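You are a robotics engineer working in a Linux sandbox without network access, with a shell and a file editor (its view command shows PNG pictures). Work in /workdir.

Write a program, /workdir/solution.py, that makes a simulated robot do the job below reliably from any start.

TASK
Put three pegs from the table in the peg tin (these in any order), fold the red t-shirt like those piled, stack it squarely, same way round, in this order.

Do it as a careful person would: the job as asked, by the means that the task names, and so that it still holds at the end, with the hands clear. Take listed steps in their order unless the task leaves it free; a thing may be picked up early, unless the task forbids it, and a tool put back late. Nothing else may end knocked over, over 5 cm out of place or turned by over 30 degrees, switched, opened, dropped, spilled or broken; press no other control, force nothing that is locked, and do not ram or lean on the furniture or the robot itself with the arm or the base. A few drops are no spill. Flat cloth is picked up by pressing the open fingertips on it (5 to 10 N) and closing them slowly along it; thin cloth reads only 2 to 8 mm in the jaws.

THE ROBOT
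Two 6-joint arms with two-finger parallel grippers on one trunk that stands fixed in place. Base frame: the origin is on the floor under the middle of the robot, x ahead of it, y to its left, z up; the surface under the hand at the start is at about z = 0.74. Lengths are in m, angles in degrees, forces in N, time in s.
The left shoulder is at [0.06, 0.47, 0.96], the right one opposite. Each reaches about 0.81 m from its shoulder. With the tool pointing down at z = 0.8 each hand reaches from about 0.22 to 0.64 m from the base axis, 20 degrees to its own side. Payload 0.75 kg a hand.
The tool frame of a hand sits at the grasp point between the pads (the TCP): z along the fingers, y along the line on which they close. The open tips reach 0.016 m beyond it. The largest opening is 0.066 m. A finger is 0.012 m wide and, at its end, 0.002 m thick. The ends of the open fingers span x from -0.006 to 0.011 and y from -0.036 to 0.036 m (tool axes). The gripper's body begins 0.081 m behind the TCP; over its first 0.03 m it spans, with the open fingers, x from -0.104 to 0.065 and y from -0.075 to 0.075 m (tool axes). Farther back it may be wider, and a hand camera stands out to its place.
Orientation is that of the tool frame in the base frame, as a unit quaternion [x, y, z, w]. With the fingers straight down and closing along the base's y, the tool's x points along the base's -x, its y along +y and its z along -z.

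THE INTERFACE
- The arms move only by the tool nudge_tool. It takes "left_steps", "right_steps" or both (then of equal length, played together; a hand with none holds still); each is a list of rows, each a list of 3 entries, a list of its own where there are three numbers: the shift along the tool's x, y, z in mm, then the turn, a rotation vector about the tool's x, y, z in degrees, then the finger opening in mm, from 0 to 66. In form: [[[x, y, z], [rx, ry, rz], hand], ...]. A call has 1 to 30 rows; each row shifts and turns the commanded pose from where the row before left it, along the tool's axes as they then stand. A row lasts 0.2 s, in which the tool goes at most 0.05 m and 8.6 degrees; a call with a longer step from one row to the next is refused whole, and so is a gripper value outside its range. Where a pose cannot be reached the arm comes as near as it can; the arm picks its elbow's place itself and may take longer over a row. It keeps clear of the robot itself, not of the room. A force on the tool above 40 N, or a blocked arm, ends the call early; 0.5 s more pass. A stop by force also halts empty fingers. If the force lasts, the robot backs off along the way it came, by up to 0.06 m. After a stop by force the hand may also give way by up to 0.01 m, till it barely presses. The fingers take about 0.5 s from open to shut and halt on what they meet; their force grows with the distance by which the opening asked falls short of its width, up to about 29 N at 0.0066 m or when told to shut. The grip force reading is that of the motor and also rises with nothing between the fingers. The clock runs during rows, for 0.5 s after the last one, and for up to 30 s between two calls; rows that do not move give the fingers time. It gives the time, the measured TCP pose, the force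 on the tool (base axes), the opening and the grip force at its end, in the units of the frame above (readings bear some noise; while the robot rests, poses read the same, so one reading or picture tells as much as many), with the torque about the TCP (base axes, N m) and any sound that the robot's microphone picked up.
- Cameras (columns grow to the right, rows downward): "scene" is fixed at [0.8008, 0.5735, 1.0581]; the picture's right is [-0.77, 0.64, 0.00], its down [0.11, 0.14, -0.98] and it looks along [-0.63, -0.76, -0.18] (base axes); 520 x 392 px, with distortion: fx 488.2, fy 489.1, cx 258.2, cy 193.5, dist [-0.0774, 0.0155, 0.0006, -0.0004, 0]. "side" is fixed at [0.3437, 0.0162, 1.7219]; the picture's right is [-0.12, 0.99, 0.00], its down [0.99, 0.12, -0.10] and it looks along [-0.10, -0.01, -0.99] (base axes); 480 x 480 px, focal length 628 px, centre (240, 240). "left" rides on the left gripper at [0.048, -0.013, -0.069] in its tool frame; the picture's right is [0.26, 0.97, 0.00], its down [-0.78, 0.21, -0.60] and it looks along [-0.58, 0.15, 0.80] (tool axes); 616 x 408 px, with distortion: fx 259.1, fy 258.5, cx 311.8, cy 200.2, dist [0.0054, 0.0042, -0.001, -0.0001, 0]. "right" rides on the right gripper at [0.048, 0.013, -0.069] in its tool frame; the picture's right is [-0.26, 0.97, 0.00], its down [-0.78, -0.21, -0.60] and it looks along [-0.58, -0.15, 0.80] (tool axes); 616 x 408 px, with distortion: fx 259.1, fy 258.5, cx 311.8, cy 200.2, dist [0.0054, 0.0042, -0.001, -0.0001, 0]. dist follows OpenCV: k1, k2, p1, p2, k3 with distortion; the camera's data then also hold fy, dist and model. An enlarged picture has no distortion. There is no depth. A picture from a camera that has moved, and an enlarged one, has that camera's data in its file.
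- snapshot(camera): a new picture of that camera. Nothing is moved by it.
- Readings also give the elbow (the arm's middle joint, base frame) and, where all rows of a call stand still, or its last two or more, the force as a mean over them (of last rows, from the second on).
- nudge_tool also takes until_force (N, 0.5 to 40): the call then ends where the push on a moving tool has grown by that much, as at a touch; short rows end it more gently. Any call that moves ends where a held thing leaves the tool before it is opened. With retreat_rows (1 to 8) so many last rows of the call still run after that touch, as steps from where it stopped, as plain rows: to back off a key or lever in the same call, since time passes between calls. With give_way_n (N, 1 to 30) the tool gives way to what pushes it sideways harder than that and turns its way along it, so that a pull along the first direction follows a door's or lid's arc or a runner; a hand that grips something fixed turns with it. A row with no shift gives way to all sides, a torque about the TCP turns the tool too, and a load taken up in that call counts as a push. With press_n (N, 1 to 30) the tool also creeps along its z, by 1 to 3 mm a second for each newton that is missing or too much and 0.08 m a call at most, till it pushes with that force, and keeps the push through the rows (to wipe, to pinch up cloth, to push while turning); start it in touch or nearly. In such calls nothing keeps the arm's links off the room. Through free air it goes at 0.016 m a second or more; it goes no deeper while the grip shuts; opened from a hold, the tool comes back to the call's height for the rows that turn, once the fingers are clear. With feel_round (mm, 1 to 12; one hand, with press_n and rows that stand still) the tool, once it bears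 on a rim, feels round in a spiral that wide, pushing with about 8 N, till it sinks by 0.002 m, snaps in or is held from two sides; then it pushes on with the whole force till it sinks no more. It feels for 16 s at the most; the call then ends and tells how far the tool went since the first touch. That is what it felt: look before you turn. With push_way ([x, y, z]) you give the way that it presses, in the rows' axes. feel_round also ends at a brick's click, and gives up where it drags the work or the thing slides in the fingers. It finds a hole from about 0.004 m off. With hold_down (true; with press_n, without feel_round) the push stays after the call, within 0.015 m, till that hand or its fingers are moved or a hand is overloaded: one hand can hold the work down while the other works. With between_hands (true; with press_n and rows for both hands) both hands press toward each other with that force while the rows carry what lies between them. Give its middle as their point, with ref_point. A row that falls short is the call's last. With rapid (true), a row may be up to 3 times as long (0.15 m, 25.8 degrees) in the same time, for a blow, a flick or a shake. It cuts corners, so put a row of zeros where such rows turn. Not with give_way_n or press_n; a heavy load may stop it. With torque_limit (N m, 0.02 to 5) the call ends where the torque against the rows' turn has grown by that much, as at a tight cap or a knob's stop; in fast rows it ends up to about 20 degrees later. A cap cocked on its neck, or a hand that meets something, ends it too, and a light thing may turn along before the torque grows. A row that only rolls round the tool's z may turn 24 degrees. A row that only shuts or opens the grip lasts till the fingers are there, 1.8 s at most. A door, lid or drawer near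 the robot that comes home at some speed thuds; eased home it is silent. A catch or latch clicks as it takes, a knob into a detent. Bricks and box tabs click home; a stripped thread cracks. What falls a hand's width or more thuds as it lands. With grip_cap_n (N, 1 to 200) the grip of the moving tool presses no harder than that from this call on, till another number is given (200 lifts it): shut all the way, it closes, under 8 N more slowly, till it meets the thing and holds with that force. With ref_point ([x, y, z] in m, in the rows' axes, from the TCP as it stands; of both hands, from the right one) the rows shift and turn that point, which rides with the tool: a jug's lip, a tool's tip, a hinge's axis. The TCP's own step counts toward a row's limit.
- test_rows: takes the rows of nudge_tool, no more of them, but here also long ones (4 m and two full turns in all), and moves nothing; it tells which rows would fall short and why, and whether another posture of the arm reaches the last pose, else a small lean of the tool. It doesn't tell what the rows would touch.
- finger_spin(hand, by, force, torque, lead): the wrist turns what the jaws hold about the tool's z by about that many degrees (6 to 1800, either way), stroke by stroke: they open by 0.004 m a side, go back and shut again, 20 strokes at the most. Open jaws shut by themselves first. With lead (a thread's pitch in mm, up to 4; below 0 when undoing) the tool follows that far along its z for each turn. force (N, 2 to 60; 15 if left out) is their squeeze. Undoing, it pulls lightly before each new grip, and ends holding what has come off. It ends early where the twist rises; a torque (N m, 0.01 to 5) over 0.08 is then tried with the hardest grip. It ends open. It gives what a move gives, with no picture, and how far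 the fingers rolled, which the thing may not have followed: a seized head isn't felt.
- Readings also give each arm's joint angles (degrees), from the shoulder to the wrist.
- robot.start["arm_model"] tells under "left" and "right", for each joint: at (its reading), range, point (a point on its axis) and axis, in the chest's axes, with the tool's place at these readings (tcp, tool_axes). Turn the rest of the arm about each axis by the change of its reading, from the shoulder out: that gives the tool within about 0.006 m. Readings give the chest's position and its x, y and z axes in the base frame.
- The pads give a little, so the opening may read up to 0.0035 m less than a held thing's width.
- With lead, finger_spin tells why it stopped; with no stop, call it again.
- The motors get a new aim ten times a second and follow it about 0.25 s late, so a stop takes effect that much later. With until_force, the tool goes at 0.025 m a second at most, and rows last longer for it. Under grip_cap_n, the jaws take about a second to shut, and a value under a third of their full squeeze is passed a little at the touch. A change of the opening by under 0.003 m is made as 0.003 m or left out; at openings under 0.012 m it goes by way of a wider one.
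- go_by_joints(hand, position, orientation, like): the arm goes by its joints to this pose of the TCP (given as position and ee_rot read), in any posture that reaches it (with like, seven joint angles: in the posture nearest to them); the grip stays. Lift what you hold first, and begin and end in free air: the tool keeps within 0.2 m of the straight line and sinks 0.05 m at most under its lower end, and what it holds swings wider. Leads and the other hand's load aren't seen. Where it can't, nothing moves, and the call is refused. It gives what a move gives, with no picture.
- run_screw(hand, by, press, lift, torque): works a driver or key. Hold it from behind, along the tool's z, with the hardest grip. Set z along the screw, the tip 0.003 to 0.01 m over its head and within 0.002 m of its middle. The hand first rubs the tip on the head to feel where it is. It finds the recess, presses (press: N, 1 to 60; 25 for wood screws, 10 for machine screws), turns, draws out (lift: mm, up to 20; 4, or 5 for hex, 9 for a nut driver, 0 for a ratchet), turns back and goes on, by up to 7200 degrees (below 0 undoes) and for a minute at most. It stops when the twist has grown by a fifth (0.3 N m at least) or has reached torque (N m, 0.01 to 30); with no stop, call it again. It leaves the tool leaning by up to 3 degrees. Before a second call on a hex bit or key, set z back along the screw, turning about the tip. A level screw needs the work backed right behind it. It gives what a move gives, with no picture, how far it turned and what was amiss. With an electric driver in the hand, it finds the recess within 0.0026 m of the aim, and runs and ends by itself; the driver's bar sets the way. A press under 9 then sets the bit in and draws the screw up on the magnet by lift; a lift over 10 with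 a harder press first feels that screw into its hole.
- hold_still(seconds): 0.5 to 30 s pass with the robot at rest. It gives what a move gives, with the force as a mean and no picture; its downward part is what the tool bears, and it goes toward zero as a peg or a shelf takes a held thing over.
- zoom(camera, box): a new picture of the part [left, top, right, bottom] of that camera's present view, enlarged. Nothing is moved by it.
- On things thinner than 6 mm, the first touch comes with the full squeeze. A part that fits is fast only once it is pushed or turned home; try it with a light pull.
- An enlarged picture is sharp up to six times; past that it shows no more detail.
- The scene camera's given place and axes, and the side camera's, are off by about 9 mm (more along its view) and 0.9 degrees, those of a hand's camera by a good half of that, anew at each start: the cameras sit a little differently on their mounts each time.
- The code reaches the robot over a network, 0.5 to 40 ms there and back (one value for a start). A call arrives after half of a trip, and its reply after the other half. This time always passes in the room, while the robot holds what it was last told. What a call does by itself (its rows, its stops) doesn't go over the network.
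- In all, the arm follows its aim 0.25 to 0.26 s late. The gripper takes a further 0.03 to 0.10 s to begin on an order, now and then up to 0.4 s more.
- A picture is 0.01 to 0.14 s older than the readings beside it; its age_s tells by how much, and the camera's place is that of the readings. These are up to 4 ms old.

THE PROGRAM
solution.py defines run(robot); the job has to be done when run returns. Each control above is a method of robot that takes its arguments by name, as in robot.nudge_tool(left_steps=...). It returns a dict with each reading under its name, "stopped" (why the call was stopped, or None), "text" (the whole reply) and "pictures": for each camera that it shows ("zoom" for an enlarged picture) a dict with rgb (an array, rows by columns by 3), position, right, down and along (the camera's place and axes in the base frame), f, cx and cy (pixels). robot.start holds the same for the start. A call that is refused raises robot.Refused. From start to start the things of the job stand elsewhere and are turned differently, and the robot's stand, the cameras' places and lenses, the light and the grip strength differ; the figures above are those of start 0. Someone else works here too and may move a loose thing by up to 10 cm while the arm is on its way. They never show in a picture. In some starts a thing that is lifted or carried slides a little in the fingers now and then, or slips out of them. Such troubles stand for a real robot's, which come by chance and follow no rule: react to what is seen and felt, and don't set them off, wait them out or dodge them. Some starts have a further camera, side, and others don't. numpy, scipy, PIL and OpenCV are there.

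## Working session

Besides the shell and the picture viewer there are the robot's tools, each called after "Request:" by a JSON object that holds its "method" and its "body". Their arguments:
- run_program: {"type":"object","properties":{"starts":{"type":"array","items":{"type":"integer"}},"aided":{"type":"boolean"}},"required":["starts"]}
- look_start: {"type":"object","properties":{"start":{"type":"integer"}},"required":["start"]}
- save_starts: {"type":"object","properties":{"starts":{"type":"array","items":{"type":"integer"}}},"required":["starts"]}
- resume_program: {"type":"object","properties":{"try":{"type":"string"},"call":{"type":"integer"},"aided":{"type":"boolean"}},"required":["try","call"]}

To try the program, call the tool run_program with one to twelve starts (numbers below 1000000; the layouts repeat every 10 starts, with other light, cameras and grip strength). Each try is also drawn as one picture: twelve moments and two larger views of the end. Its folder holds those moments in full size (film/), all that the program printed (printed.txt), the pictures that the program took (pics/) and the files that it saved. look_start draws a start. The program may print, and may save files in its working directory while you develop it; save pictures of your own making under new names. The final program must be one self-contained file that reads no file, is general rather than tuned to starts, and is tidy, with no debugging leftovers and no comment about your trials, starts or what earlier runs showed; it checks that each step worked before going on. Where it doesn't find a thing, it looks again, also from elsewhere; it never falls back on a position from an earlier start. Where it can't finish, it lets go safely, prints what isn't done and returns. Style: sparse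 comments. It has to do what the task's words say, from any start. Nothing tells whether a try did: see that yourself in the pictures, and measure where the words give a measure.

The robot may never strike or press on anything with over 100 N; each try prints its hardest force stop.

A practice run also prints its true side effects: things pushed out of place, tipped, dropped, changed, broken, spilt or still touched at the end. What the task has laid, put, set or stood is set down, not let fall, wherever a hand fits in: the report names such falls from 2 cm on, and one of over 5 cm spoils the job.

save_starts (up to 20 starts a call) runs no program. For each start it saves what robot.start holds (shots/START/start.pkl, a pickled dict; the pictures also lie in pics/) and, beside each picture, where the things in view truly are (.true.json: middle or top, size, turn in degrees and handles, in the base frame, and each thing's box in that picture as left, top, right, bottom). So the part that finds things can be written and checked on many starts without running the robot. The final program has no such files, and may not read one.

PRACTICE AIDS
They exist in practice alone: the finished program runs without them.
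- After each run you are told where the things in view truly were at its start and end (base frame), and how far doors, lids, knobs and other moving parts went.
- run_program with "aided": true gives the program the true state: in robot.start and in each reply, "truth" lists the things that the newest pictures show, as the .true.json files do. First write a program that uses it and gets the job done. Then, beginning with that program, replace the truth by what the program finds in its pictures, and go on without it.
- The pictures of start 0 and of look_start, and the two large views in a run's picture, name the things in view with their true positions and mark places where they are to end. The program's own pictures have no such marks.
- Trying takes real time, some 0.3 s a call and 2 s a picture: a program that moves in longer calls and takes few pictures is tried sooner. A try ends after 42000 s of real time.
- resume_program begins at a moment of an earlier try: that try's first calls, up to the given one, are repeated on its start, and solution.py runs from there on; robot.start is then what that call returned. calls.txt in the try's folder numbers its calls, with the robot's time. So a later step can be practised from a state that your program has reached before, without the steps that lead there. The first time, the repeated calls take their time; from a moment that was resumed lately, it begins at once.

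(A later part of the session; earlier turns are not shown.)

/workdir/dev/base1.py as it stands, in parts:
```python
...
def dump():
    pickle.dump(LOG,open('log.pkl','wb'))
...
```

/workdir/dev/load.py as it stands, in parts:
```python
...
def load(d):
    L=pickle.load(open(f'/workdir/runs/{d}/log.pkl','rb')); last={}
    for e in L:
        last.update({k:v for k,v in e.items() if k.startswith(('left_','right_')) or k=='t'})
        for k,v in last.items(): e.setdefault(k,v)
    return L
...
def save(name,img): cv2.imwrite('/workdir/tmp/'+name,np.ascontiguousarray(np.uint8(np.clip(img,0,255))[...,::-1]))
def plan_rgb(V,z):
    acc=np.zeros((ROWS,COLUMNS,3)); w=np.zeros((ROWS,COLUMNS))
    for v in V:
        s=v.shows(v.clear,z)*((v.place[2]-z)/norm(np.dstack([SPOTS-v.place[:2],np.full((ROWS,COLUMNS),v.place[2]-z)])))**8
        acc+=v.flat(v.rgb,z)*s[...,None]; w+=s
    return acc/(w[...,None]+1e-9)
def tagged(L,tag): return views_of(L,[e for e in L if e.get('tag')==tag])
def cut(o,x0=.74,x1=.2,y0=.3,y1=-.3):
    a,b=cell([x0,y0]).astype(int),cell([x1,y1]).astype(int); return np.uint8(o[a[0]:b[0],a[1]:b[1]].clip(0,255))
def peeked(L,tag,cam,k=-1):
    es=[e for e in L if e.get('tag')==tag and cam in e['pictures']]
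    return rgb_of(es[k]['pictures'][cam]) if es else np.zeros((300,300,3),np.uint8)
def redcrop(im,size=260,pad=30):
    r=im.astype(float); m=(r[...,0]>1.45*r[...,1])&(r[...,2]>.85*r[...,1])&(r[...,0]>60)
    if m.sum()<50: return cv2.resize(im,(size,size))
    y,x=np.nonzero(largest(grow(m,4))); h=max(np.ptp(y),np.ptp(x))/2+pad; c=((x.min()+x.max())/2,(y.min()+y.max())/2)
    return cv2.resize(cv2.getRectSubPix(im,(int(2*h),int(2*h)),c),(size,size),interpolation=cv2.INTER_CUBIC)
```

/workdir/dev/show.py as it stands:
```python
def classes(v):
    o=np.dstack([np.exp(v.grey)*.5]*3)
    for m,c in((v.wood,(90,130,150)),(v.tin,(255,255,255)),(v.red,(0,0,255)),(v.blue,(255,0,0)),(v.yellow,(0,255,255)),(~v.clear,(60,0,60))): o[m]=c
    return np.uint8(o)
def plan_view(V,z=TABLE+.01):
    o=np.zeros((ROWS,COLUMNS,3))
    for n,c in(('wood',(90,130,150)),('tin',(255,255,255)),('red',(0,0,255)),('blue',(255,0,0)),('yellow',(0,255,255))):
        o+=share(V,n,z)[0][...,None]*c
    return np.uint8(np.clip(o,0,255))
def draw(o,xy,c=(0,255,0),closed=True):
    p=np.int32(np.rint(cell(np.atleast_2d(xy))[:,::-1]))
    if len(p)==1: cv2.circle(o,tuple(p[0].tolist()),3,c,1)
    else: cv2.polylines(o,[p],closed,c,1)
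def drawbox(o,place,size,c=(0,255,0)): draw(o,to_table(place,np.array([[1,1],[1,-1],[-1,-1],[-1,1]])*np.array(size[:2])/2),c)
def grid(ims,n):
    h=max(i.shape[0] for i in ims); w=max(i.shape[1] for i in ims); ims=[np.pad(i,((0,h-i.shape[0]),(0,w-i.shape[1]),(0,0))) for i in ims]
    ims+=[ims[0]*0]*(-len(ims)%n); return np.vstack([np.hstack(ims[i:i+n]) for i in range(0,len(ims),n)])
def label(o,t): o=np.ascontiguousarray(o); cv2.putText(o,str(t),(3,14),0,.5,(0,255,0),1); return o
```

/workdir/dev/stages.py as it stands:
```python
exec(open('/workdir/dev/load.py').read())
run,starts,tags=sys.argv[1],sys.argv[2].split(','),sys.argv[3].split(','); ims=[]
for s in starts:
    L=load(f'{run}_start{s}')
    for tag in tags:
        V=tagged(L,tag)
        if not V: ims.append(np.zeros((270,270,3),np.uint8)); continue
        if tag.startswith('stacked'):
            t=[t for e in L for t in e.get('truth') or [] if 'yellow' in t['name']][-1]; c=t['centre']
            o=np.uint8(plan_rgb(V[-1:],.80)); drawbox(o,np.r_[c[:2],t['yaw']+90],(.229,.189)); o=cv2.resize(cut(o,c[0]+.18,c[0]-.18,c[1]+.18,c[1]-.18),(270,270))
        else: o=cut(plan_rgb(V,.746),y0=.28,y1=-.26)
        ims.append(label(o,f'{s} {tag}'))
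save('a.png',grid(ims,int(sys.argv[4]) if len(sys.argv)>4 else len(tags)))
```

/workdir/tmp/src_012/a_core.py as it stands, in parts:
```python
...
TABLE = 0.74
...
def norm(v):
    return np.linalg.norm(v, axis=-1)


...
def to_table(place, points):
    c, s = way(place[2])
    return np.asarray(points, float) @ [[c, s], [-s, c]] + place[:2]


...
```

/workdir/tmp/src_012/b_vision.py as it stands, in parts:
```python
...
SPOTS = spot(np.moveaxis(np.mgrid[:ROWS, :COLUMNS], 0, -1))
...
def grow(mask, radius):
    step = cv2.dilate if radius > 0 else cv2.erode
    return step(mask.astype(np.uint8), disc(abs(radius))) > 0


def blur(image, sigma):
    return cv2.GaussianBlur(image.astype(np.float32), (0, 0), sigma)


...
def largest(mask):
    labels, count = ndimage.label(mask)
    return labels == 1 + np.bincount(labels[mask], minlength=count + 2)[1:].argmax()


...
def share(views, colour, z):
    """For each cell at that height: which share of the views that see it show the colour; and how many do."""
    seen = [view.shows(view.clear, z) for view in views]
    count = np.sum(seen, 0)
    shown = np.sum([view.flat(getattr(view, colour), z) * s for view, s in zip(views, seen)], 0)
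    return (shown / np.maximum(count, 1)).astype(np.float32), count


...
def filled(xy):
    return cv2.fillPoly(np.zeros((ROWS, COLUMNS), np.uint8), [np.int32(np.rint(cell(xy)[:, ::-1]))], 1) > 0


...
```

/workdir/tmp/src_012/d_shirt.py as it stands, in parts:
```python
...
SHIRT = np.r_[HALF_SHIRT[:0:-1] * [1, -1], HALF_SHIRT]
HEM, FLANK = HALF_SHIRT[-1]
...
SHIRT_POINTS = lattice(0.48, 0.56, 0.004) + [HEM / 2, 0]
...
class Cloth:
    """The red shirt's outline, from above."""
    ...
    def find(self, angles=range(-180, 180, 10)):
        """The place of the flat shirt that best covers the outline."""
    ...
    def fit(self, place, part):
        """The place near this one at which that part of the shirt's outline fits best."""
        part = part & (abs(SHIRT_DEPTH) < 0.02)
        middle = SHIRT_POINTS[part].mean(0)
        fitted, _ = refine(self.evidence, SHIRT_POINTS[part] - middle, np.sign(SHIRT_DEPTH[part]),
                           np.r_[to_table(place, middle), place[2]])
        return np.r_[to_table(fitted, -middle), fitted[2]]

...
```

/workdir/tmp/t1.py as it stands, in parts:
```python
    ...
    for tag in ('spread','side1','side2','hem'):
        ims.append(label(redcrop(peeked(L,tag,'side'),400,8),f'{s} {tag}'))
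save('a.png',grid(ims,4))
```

View /workdir/tmp/a.png

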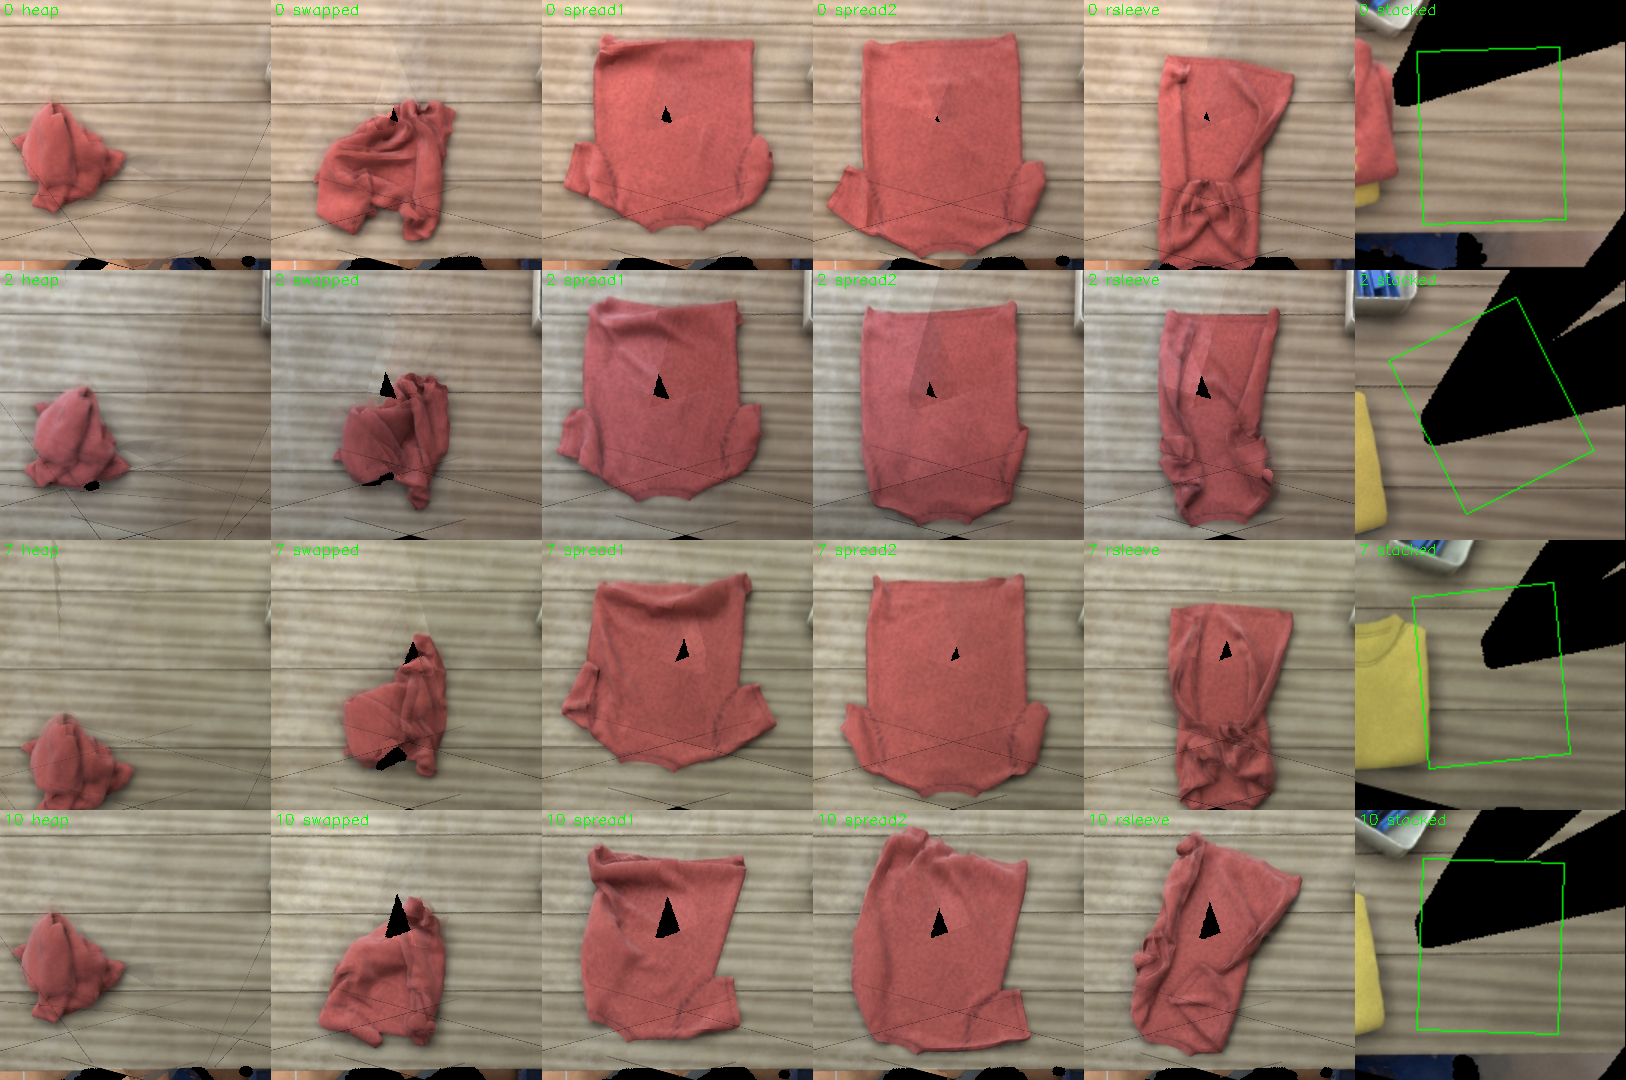

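```bash
cd /workdir && cat tmp/v1.py; python dev/stages.py 012 0,3,11,6 lsleeve,lhem,rsleeve,rhem,rrest,stacked2
```

```text
exec(open('/workdir/dev/load.py').read())
ims=[]
for s in (0,3,4,6):
    L=load(f'012_start{s}')
    V=tagged(L,'packet') or tagged(L,'rhem')
    ims.append(label(cv2.resize(cut(plan_rgb(V,.75),y0=.28,y1=-.26),(300,300)),f'{s} before'))
    ims.append(label(redcrop(peeked(L,'stack>hanging','scene'),300),'hang'))
    ims.append(label(redcrop(peeked(L,'stacked','scene'),300),'stacked scene'))
    for tag in ('stacked','stacked2'):
        V=tagged(L,tag); n=V[-1].e['n']
        t=[t for e in L if e['n']<=n+3 for t in e.get('truth') or [] if 'blue' in t['name']][-1]; c=t['centre']
        o=np.uint8(plan_rgb(V[-1:],.795)); drawbox(o,np.r_[c[:2],t['yaw']+90],(.229,.189)); ims.append(label(cv2.resize(cut(o,c[0]+.18,c[0]-.18,c[1]+.18,c[1]-.18),(300,300),interpolation=cv2.INTER_CUBIC),tag))
save('a.png',grid(ims,5))
```

View /workdir/tmp/a.png

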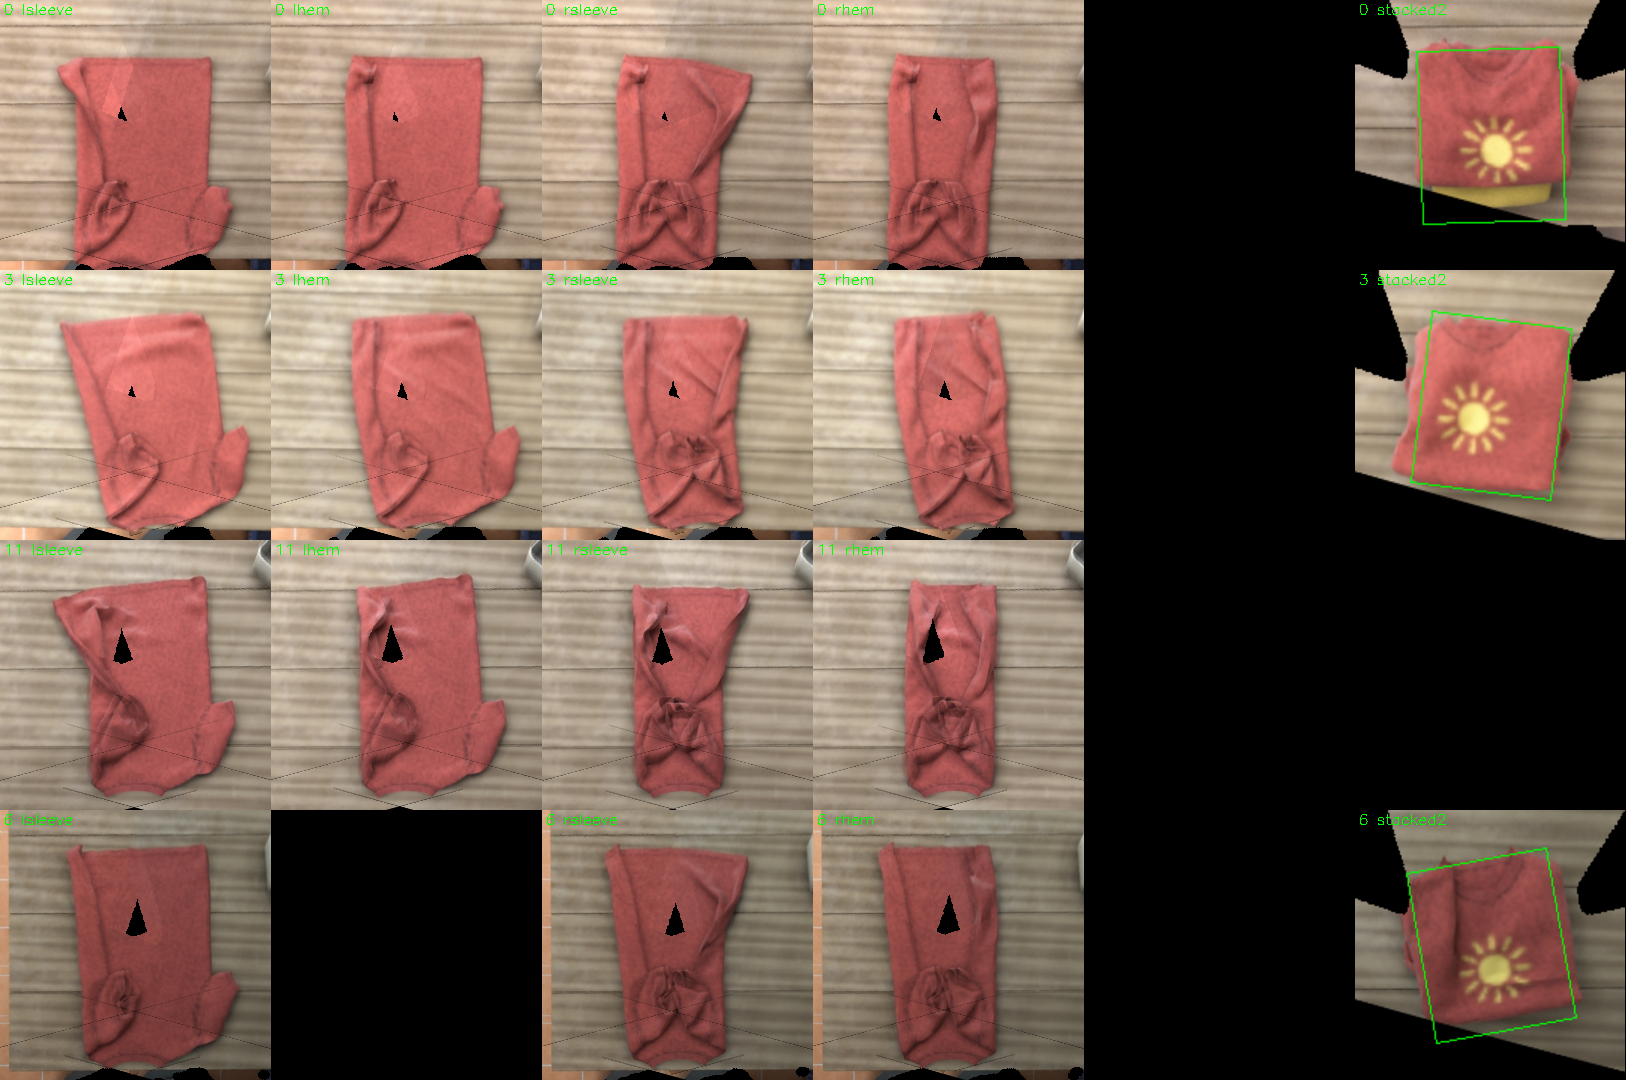

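```bash
cd /workdir && grep -E "PEEK|STRIP" runs/012_start0/log.txt | cut -c1-420 | tail -12; cat > tmp/w1.py <<'E'
exec(open('/workdir/dev/load.py').read())
L=load('012_start0'); ims=[]
for tag in ('stack>hanging','stack>turn','stacked','stacked2'):
    for cam in ('scene','side'): ims.append(label(redcrop(peeked(L,tag,cam),380),tag+cam))
V=tagged(L,'stacked')+tagged(L,'stacked2')
for v in (V[1],V[3],V[5],V[-1]): ims.append(redcrop(v.rgb,380))
save('a.png',grid(ims,4))
E
python tmp/w1.py
```

```text
   PEEK rhem {'centre': [0.4, 0.025, 0.747], 'top_z': 0.773, 'own_corners': [[0.605, 0.074, 0.75], [0.6, -0.026, 0.761], [0.333, 0.009, 0.762], [0.329, 0.047, 0.757]], 'lies_open': 0.59, 'neck': [0.203, 0.033, 0.732]}
   PEEK rhem>pushed {'centre': [0.4, 0.025, 0.747], 'top_z': 0.773, 'own_corners': [[0.605, 0.074, 0.75], [0.6, -0.026, 0.761], [0.333, 0.009, 0.762], [0.329, 0.047, 0.757]], 'lies_open': 0.59, 'neck': [0.203, 0.033, 0.732]}
STRIP 0.386 0.201 0.056
   PEEK stack>hanging {'centre': [0.458, -0.2, 1.016], 'top_z': 1.202, 'own_corners': [[0.482, -0.131, 0.796], [0.501, -0.244, 0.798], [0.478, -0.219, 1.093], [0.469, -0.112, 1.08]], 'lies_open': 0.11, 'neck': [0.413, -0.213, 1.18]}
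   PEEK stack>turn {'centre': [0.323, -0.222, 0.863], 'top_z': 1.01, 'own_corners': [[0.482, -0.124, 0.782], [0.49, -0.298, 0.765], [0.295, -0.248, 0.907], [0.284, -0.128, 0.885]], 'lies_open': 0.37, 'neck': [0.213, -0.244, 0.984]}
   PEEK stacked {'centre': [0.391, -0.21, 0.795], 'top_z': 0.819, 'own_corners': [[0.484, -0.12, 0.774], [0.483, -0.305, 0.748], [0.379, -0.227, 0.787], [0.378, -0.145, 0.797]], 'lies_open': 0.29, 'neck': [0.488, -0.2, 0.791]}
   PEEK stack>pushed {'centre': [0.411, -0.451, 0.795], 'top_z': 0.819, 'own_corners': [[0.517, -0.38, 0.77], [0.482, -0.559, 0.747], [0.396, -0.464, 0.787], [0.412, -0.385, 0.797]], 'lies_open': 0.29, 'neck': [0.507, -0.46, 0.788]}
   PEEK stack>pushed {'centre': [0.398, -0.451, 0.795], 'top_z': 0.819, 'own_corners': [[0.495, -0.371, 0.768], [0.477, -0.554, 0.747], [0.384, -0.465, 0.787], [0.393, -0.385, 0.797]], 'lies_open': 0.29, 'neck': [0.495, -0.453, 0.787]}
   PEEK stack>pushed {'centre': [0.398, -0.451, 0.795], 'top_z': 0.819, 'own_corners': [[0.494, -0.371, 0.767], [0.476, -0.554, 0.746], [0.384, -0.465, 0.787], [0.393, -0.385, 0.797]], 'lies_open': 0.29, 'neck': [0.495, -0.454, 0.787]}
   PEEK stack>pushed {'centre': [0.398, -0.451, 0.795], 'top_z': 0.819, 'own_corners': [[0.495, -0.371, 0.768], [0.476, -0.554, 0.746], [0.384, -0.465, 0.787], [0.393, -0.385, 0.797]], 'lies_open': 0.29, 'neck': [0.495, -0.453, 0.787]}
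   PEEK stack>pushed {'centre': [0.398, -0.451, 0.795], 'top_z': 0.819, 'own_corners': [[0.495, -0.371, 0.768], [0.476, -0.554, 0.746], [0.384, -0.465, 0.787], [0.393, -0.385, 0.797]], 'lies_open': 0.29, 'neck': [0.495, -0.453, 0.787]}
   PEEK stacked2 {'centre': [0.398, -0.451, 0.795], 'top_z': 0.819, 'own_corners': [[0.495, -0.371, 0.768], [0.476, -0.554, 0.746], [0.384, -0.465, 0.787], [0.393, -0.385, 0.797]], 'lies_open': 0.29, 'neck': [0.495, -0.453, 0.787]}
```

View /workdir/tmp/a.png

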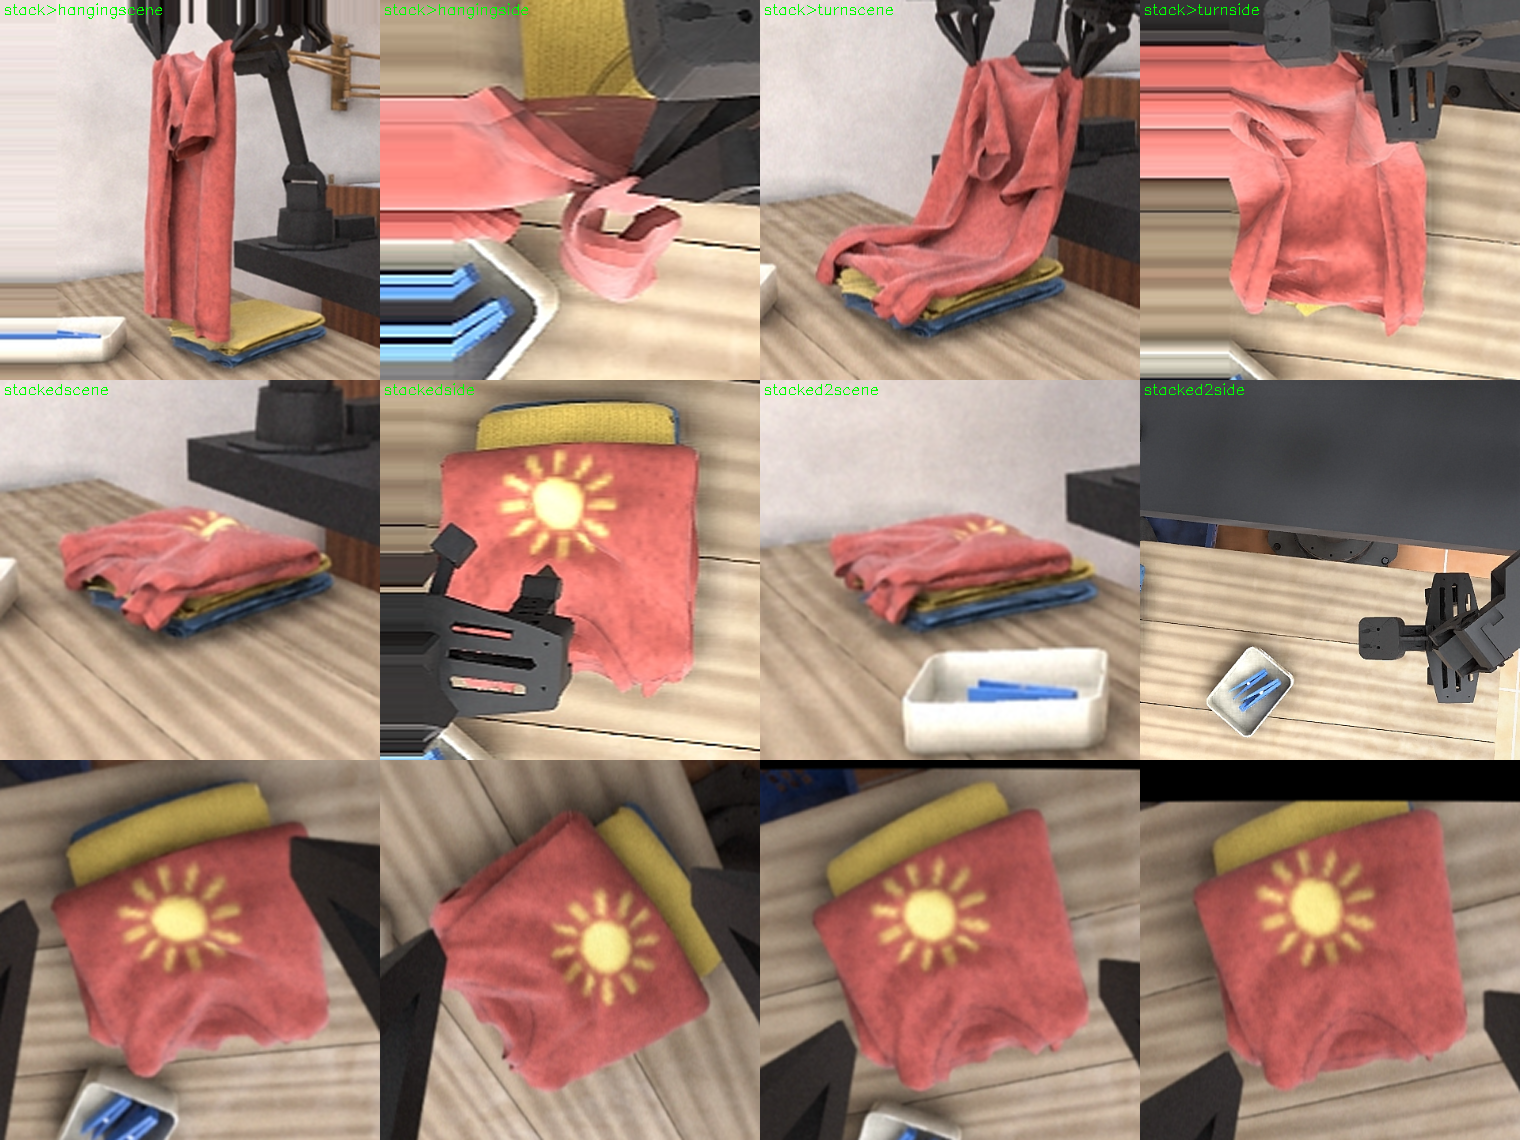

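```bash
cd /workdir && cat > tmp/w2.py <<'E'
exec(open('/workdir/dev/load.py').read())
ims=[]
for s in (3,4,6,9):
    L=load(f'012_start{s}')
    for tag in ('rrest','rhem','rsleeve'):
        V=tagged(L,tag)
        if V: break
    ims.append(label(cv2.resize(cut(plan_rgb(V,.75),.68,.2,.24,-.24),(340,340),interpolation=cv2.INTER_CUBIC),f'{s} {tag}'))
    V=tagged(L,'packet')
    ims.append(label(cv2.resize(cut(plan_rgb(V,.755),.68,.2,.24,-.24),(340,340),interpolation=cv2.INTER_CUBIC),f'{s} packet') if V else ims[-1]*0)
    ims.append(label(redcrop(peeked(L,'packet','scene'),340),'scene'))
    ims.append(label(redcrop(peeked(L,'stack>hanging','scene'),340),'hang'))
save('a.png',grid(ims,4))
E
python tmp/w2.py; grep -h -E "PEEK packet|^HEM|^PACKET" runs/012_start{3,4,6,9}/log.txt | cut -c1-260
```

```text
HEM -0.437 -0.001
   PEEK packet {'centre': [0.359, -0.009, 0.753], 'top_z': 0.78, 'own_corners': [[0.259, 0.032, 0.761], [0.307, -0.089, 0.755], [0.361, -0.058, 0.756], [0.363, -0.019, 0.747]], 'lies_open': 0.33, 'neck': [0.243, -0.023, 0.742]}
   PEEK packet>pushed {'centre': [0.359, -0.009, 0.753], 'top_z': 0.78, 'own_corners': [[0.259, 0.032, 0.761], [0.307, -0.089, 0.755], [0.361, -0.058, 0.756], [0.363, -0.019, 0.747]], 'lies_open': 0.33, 'neck': [0.243, -0.023, 0.742]}
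   PEEK packet>pushed {'centre': [0.359, -0.009, 0.753], 'top_z': 0.78, 'own_corners': [[0.259, 0.032, 0.761], [0.307, -0.089, 0.755], [0.361, -0.058, 0.756], [0.363, -0.019, 0.747]], 'lies_open': 0.33, 'neck': [0.243, -0.023, 0.742]}
   PEEK packet>pushed {'centre': [0.359, -0.009, 0.753], 'top_z': 0.78, 'own_corners': [[0.259, 0.032, 0.761], [0.307, -0.089, 0.755], [0.361, -0.058, 0.756], [0.363, -0.019, 0.747]], 'lies_open': 0.33, 'neck': [0.243, -0.023, 0.742]}
PACKET 0.223 {'left': (array([0.44523259, 0.09001086]), array([-0.99194833, -0.12664322])), 'right': (array([ 0.46883143, -0.09851228]), array([-0.99194833, -0.12664322]))}
HEM -0.437 -0.002
   PEEK packet {'centre': [0.344, -0.028, 0.755], 'top_z': 0.784, 'own_corners': [[0.234, 0.005, 0.743], [0.284, -0.088, 0.746], [0.347, -0.082, 0.76], [0.375, -0.062, 0.754]], 'lies_open': 0.28, 'neck': [0.239, 0.003, 0.742]}
   PEEK packet>pushed {'centre': [0.344, -0.028, 0.755], 'top_z': 0.784, 'own_corners': [[0.234, 0.005, 0.743], [0.284, -0.088, 0.746], [0.347, -0.082, 0.76], [0.375, -0.062, 0.754]], 'lies_open': 0.28, 'neck': [0.239, 0.003, 0.742]}
   PEEK packet>pushed {'centre': [0.344, -0.028, 0.755], 'top_z': 0.784, 'own_corners': [[0.234, 0.005, 0.743], [0.284, -0.088, 0.746], [0.347, -0.082, 0.76], [0.375, -0.062, 0.754]], 'lies_open': 0.28, 'neck': [0.239, 0.003, 0.742]}
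   PEEK packet>pushed {'centre': [0.344, -0.028, 0.755], 'top_z': 0.784, 'own_corners': [[0.234, 0.005, 0.743], [0.284, -0.088, 0.746], [0.347, -0.082, 0.76], [0.375, -0.062, 0.754]], 'lies_open': 0.28, 'neck': [0.239, 0.003, 0.742]}
   PEEK packet>pushed {'centre': [0.344, -0.028, 0.755], 'top_z': 0.784, 'own_corners': [[0.234, 0.005, 0.743], [0.284, -0.088, 0.746], [0.347, -0.082, 0.76], [0.375, -0.062, 0.754]], 'lies_open': 0.28, 'neck': [0.239, 0.003, 0.742]}
   PEEK packet>pushed {'centre': [0.344, -0.028, 0.755], 'top_z': 0.784, 'own_corners': [[0.234, 0.005, 0.743], [0.284, -0.088, 0.746], [0.347, -0.082, 0.76], [0.375, -0.062, 0.754]], 'lies_open': 0.28, 'neck': [0.239, 0.003, 0.742]}
PACKET 0.214 {'left': (array([0.41583198, 0.05733881]), array([-0.99221678, -0.12452256])), 'right': (array([ 0.44678036, -0.09821802]), array([-0.99221678, -0.12452256]))}
HEM -0.451 0.002
   PEEK packet {'centre': [0.359, 0.018, 0.752], 'top_z': 0.776, 'own_corners': [[0.238, 0.121, 0.742], [0.252, -0.062, 0.742], [0.37, -0.031, 0.752], [0.371, 0.032, 0.748]], 'lies_open': 0.32, 'neck': [0.254, 0.015, 0.742]}
   PEEK packet>pushed {'centre': [0.359, 0.018, 0.752], 'top_z': 0.776, 'own_corners': [[0.238, 0.121, 0.742], [0.252, -0.062, 0.742], [0.37, -0.031, 0.752], [0.371, 0.032, 0.748]], 'lies_open': 0.32, 'neck': [0.254, 0.015, 0.742]}
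PACKET 0.216 {'left': (array([0.45001793, 0.1111856 ]), array([-0.99975779, -0.02200819])), 'right': (array([ 0.45814979, -0.06680445]), array([-0.99975779, -0.02200819]))}
HEM -0.428 -0.0
   PEEK packet {'centre': [0.371, 0.014, 0.755], 'top_z': 0.787, 'own_corners': [[0.288, 0.078, 0.757], [0.303, -0.051, 0.761], [0.378, -0.035, 0.77], [0.365, 0.025, 0.756]], 'lies_open': 0.32, 'neck': [0.248, 0.01, 0.742]}
   PEEK packet>pushed {'centre': [0.371, 0.014, 0.755], 'top_z': 0.787, 'own_corners': [[0.288, 0.078, 0.757], [0.303, -0.051, 0.761], [0.378, -0.035, 0.77], [0.365, 0.025, 0.756]], 'lies_open': 0.32, 'neck': [0.248, 0.01, 0.742]}
PACKET 0.232 {'left': (array([0.46175411, 0.11445296]), array([-0.99927478, -0.03807775])), 'right': (array([ 0.4662973 , -0.07780215]), array([-0.99927478, -0.03807775]))}
```

View /workdir/tmp/a.png

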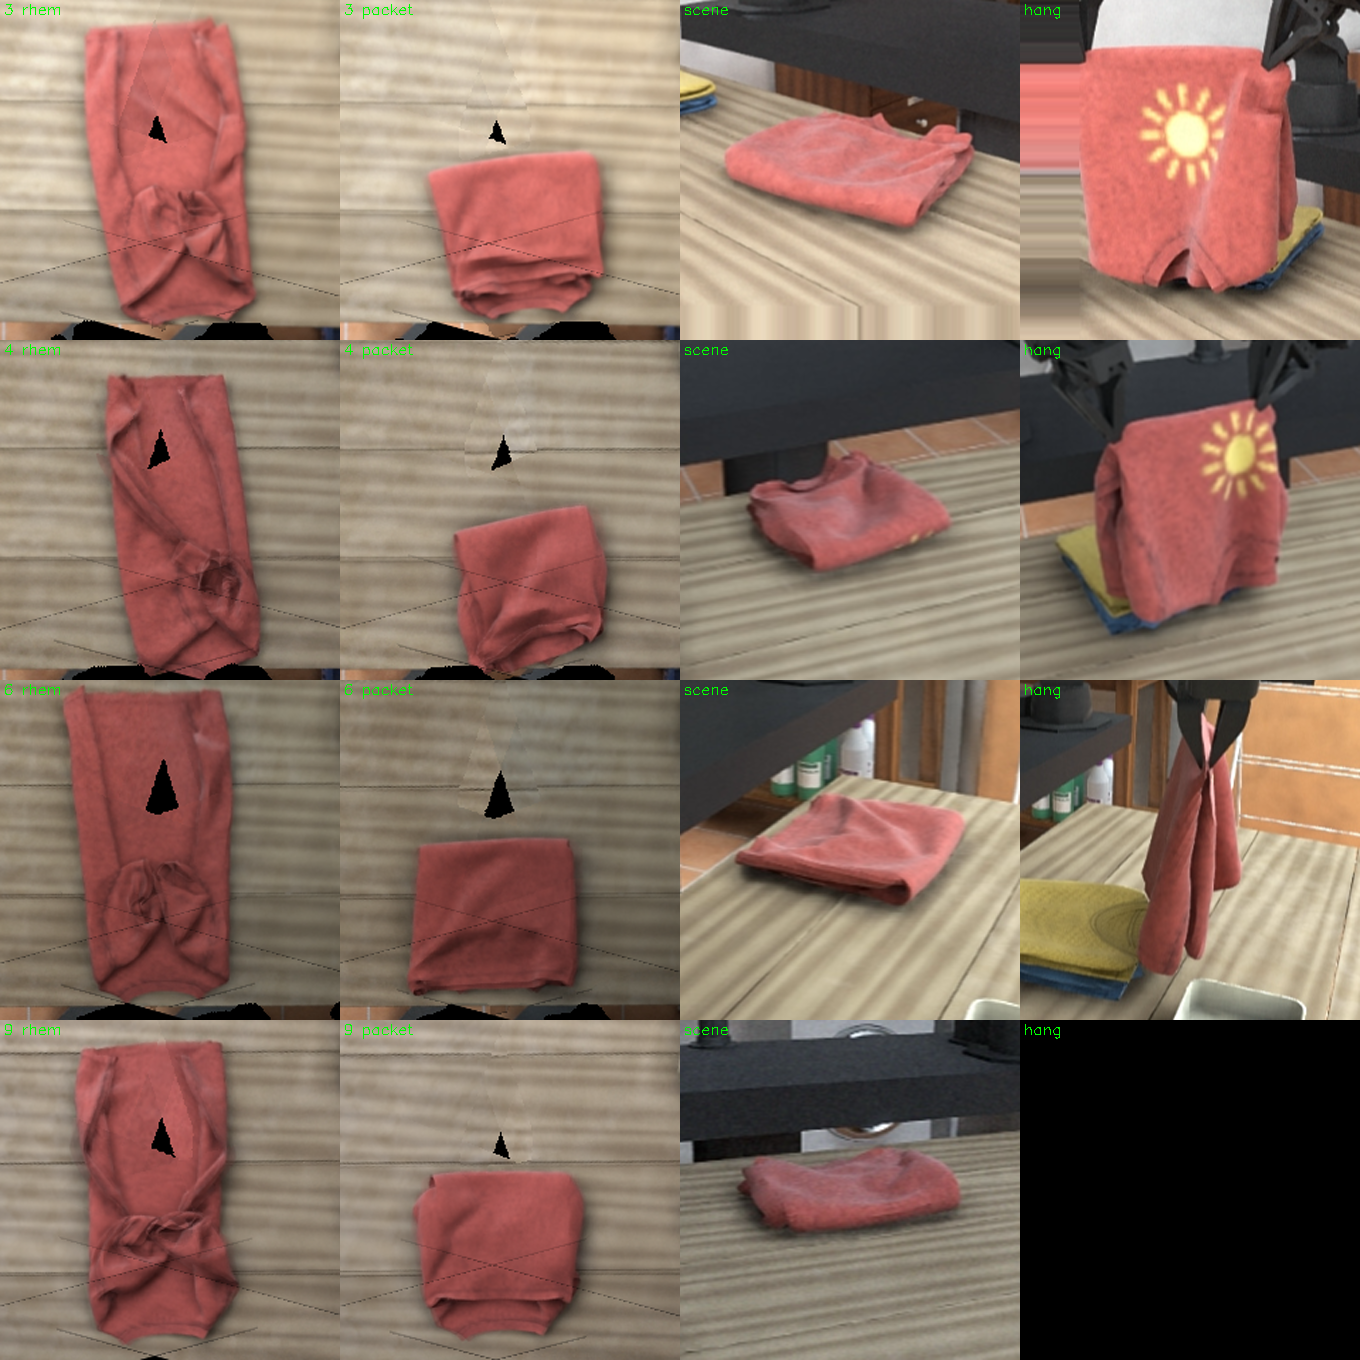

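```bash
cd /workdir
cat > tmp/cache_cloth.py <<'E'
exec(open('/workdir/dev/load.py').read())
run=sys.argv[1]; out={}
for s in sys.argv[2].split(','):
    L=load(f'{run}_start{s}')
    tags=list(dict.fromkeys(e['tag'] for e in L if e.get('tag') and 'left' in e['pictures'] and '>' not in e['tag']))
    for tag in tags:
        if tag.startswith('stacked'): continue
        V=tagged(L,tag)[-4:]
        red,count=share(V,'red',TABLE+.004); yel=share(V,'yellow',TABLE+.004)[0]
        t=[t for e in L if e['n']<=V[-1].e['n']+2 for t in e.get('truth') or [] if t['name']=='red t-shirt']
        out[(s,tag)]=dict(red=red.astype(np.float16),count=np.uint8(count),yel=yel.astype(np.float16),rgb=np.uint8(plan_rgb(V,.746).clip(0,255)),truth=t[-1] if t else None)
pickle.dump(out,open(f'/workdir/tmp/cloth_{run}.pkl','wb')); print(len(out),list(out))
E
time python tmp/cache_cloth.py 012 0,1,2,3,4,5,6,7,8,9,10,11 | cut -c1-1500
```

```text
112 [('0', 'heap'), ('0', 'swapped'), ('0', 'spread1'), ('0', 'spread2'), ('0', 'spread3'), ('0', 'lsleeve'), ('0', 'lhem'), ('0', 'rsleeve'), ('0', 'rhem'), ('1', 'heap'), ('1', 'swapped'), ('1', 'spread1'), ('1', 'again'), ('1', 'spread2'), ('1', 'lsleeve'), ('1', 'lhem'), ('1', 'rsleeve'), ('1', 'rhem'), ('1', 'packet'), ('2', 'heap'), ('2', 'swapped'), ('2', 'spread1'), ('2', 'again'), ('2', 'spread2'), ('2', 'lsleeve'), ('2', 'lhem'), ('2', 'lrest'), ('2', 'rsleeve'), ('2', 'rhem'), ('3', 'heap'), ('3', 'swapped'), ('3', 'spread1'), ('3', 'spread2'), ('3', 'spread3'), ('3', 'lsleeve'), ('3', 'lhem'), ('3', 'rsleeve'), ('3', 'rhem'), ('3', 'packet'), ('4', 'heap'), ('4', 'swapped'), ('4', 'spread1'), ('4', 'spread2'), ('4', 'spread3'), ('4', 'lsleeve'), ('4', 'lhem'), ('4', 'rsleeve'), ('4', 'rhem'), ('4', 'packet'), ('5', 'heap'), ('5', 'swapped'),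 ('5', 'spread1'), ('5', 'again'), ('5', 'spread2'), ('5', 'spread3'), ('5', 'lsleeve'), ('5', 'lhem'), ('5', 'rsleeve'), ('6', 'heap'), ('6', 'swapped'), ('6', 'spread1'), ('6', 'spread2'), ('6', 'lsleeve'), ('6', 'lrest'), ('6', 'rsleeve'), ('6', 'rhem'), ('6', 'packet'), ('7', 'heap'), ('7', 'swapped'), ('7', 'spread1'), ('7', 'spread2'), ('7', 'spread3'), ('7', 'lsleeve'), ('7', 'lhem'), ('7', 'rsleeve'), ('7', 'rhem'), ('8', 'heap'), ('8', 'swapped'), ('8', 'spread1'), ('8', 'spread2'), ('8', 'spread3'), ('8', 'lsleeve'), ('8', 'lhem'), ('8', 'rsleeve'), ('8', 'rhem'), ('9', 'heap'), ('9', 'swapped'), ('9', 'spread1'), ('9
real	0m26.090s
user	0m23.114s
sys	0m5.069s
```

```bash
cd /workdir && cat > tmp/w3.py <<'E'
exec(open('/workdir/dev/load.py').read())
D=pickle.load(open('/workdir/tmp/cloth_012.pkl','rb'))
def mk(d):
    c=Cloth.__new__(Cloth); red=d['red'].astype(np.float32)
    c.mask=ndimage.binary_fill_holes(largest(grow(grow((red>.55)&(SPOTS[...,0]>.19),1),-1))); c.points=SPOTS[c.mask]
    c.evidence=blur((2.0*c.mask-1)*(d['count']>0),1.5); c.face_up=(d['yel'][grow(c.mask,-4)]>.5).sum()>40
    return c
u,v=SHIRT_POINTS.T; ims=[]
for (s,tag),d in D.items():
    if not tag.startswith('spread'): continue
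    c=mk(d); p=c.find()
    T=filled(to_table(p,SHIRT)); iou=(T&c.mask).sum()/(T|c.mask).sum()
    collar=c.fit(p,(u>-.07)&(abs(v)<.13)); hem=c.fit(p,u<-.24)
    o=d['rgb'].copy(); draw(o,to_table(p,SHIRT))
    t=d['truth']
    if t:
        for q in t['own_corners']: draw(o,np.array(q[:2]),(0,0,255))
        draw(o,np.array(t['neck'][:2]),(255,255,0))
    ims.append(label(cv2.resize(cut(o,y0=.29,y1=-.27),(250,241)),f"{s} {tag[-1]} {iou:.2f} {p[2]:.0f} {'UP'*int(c.face_up)} L{norm(collar[:2]-to_table(hem,[HEM,0])):.3f}"))
save('a.png',grid(ims,6)); print(len(ims))
E
python tmp/w3.py
```

```text
30
```

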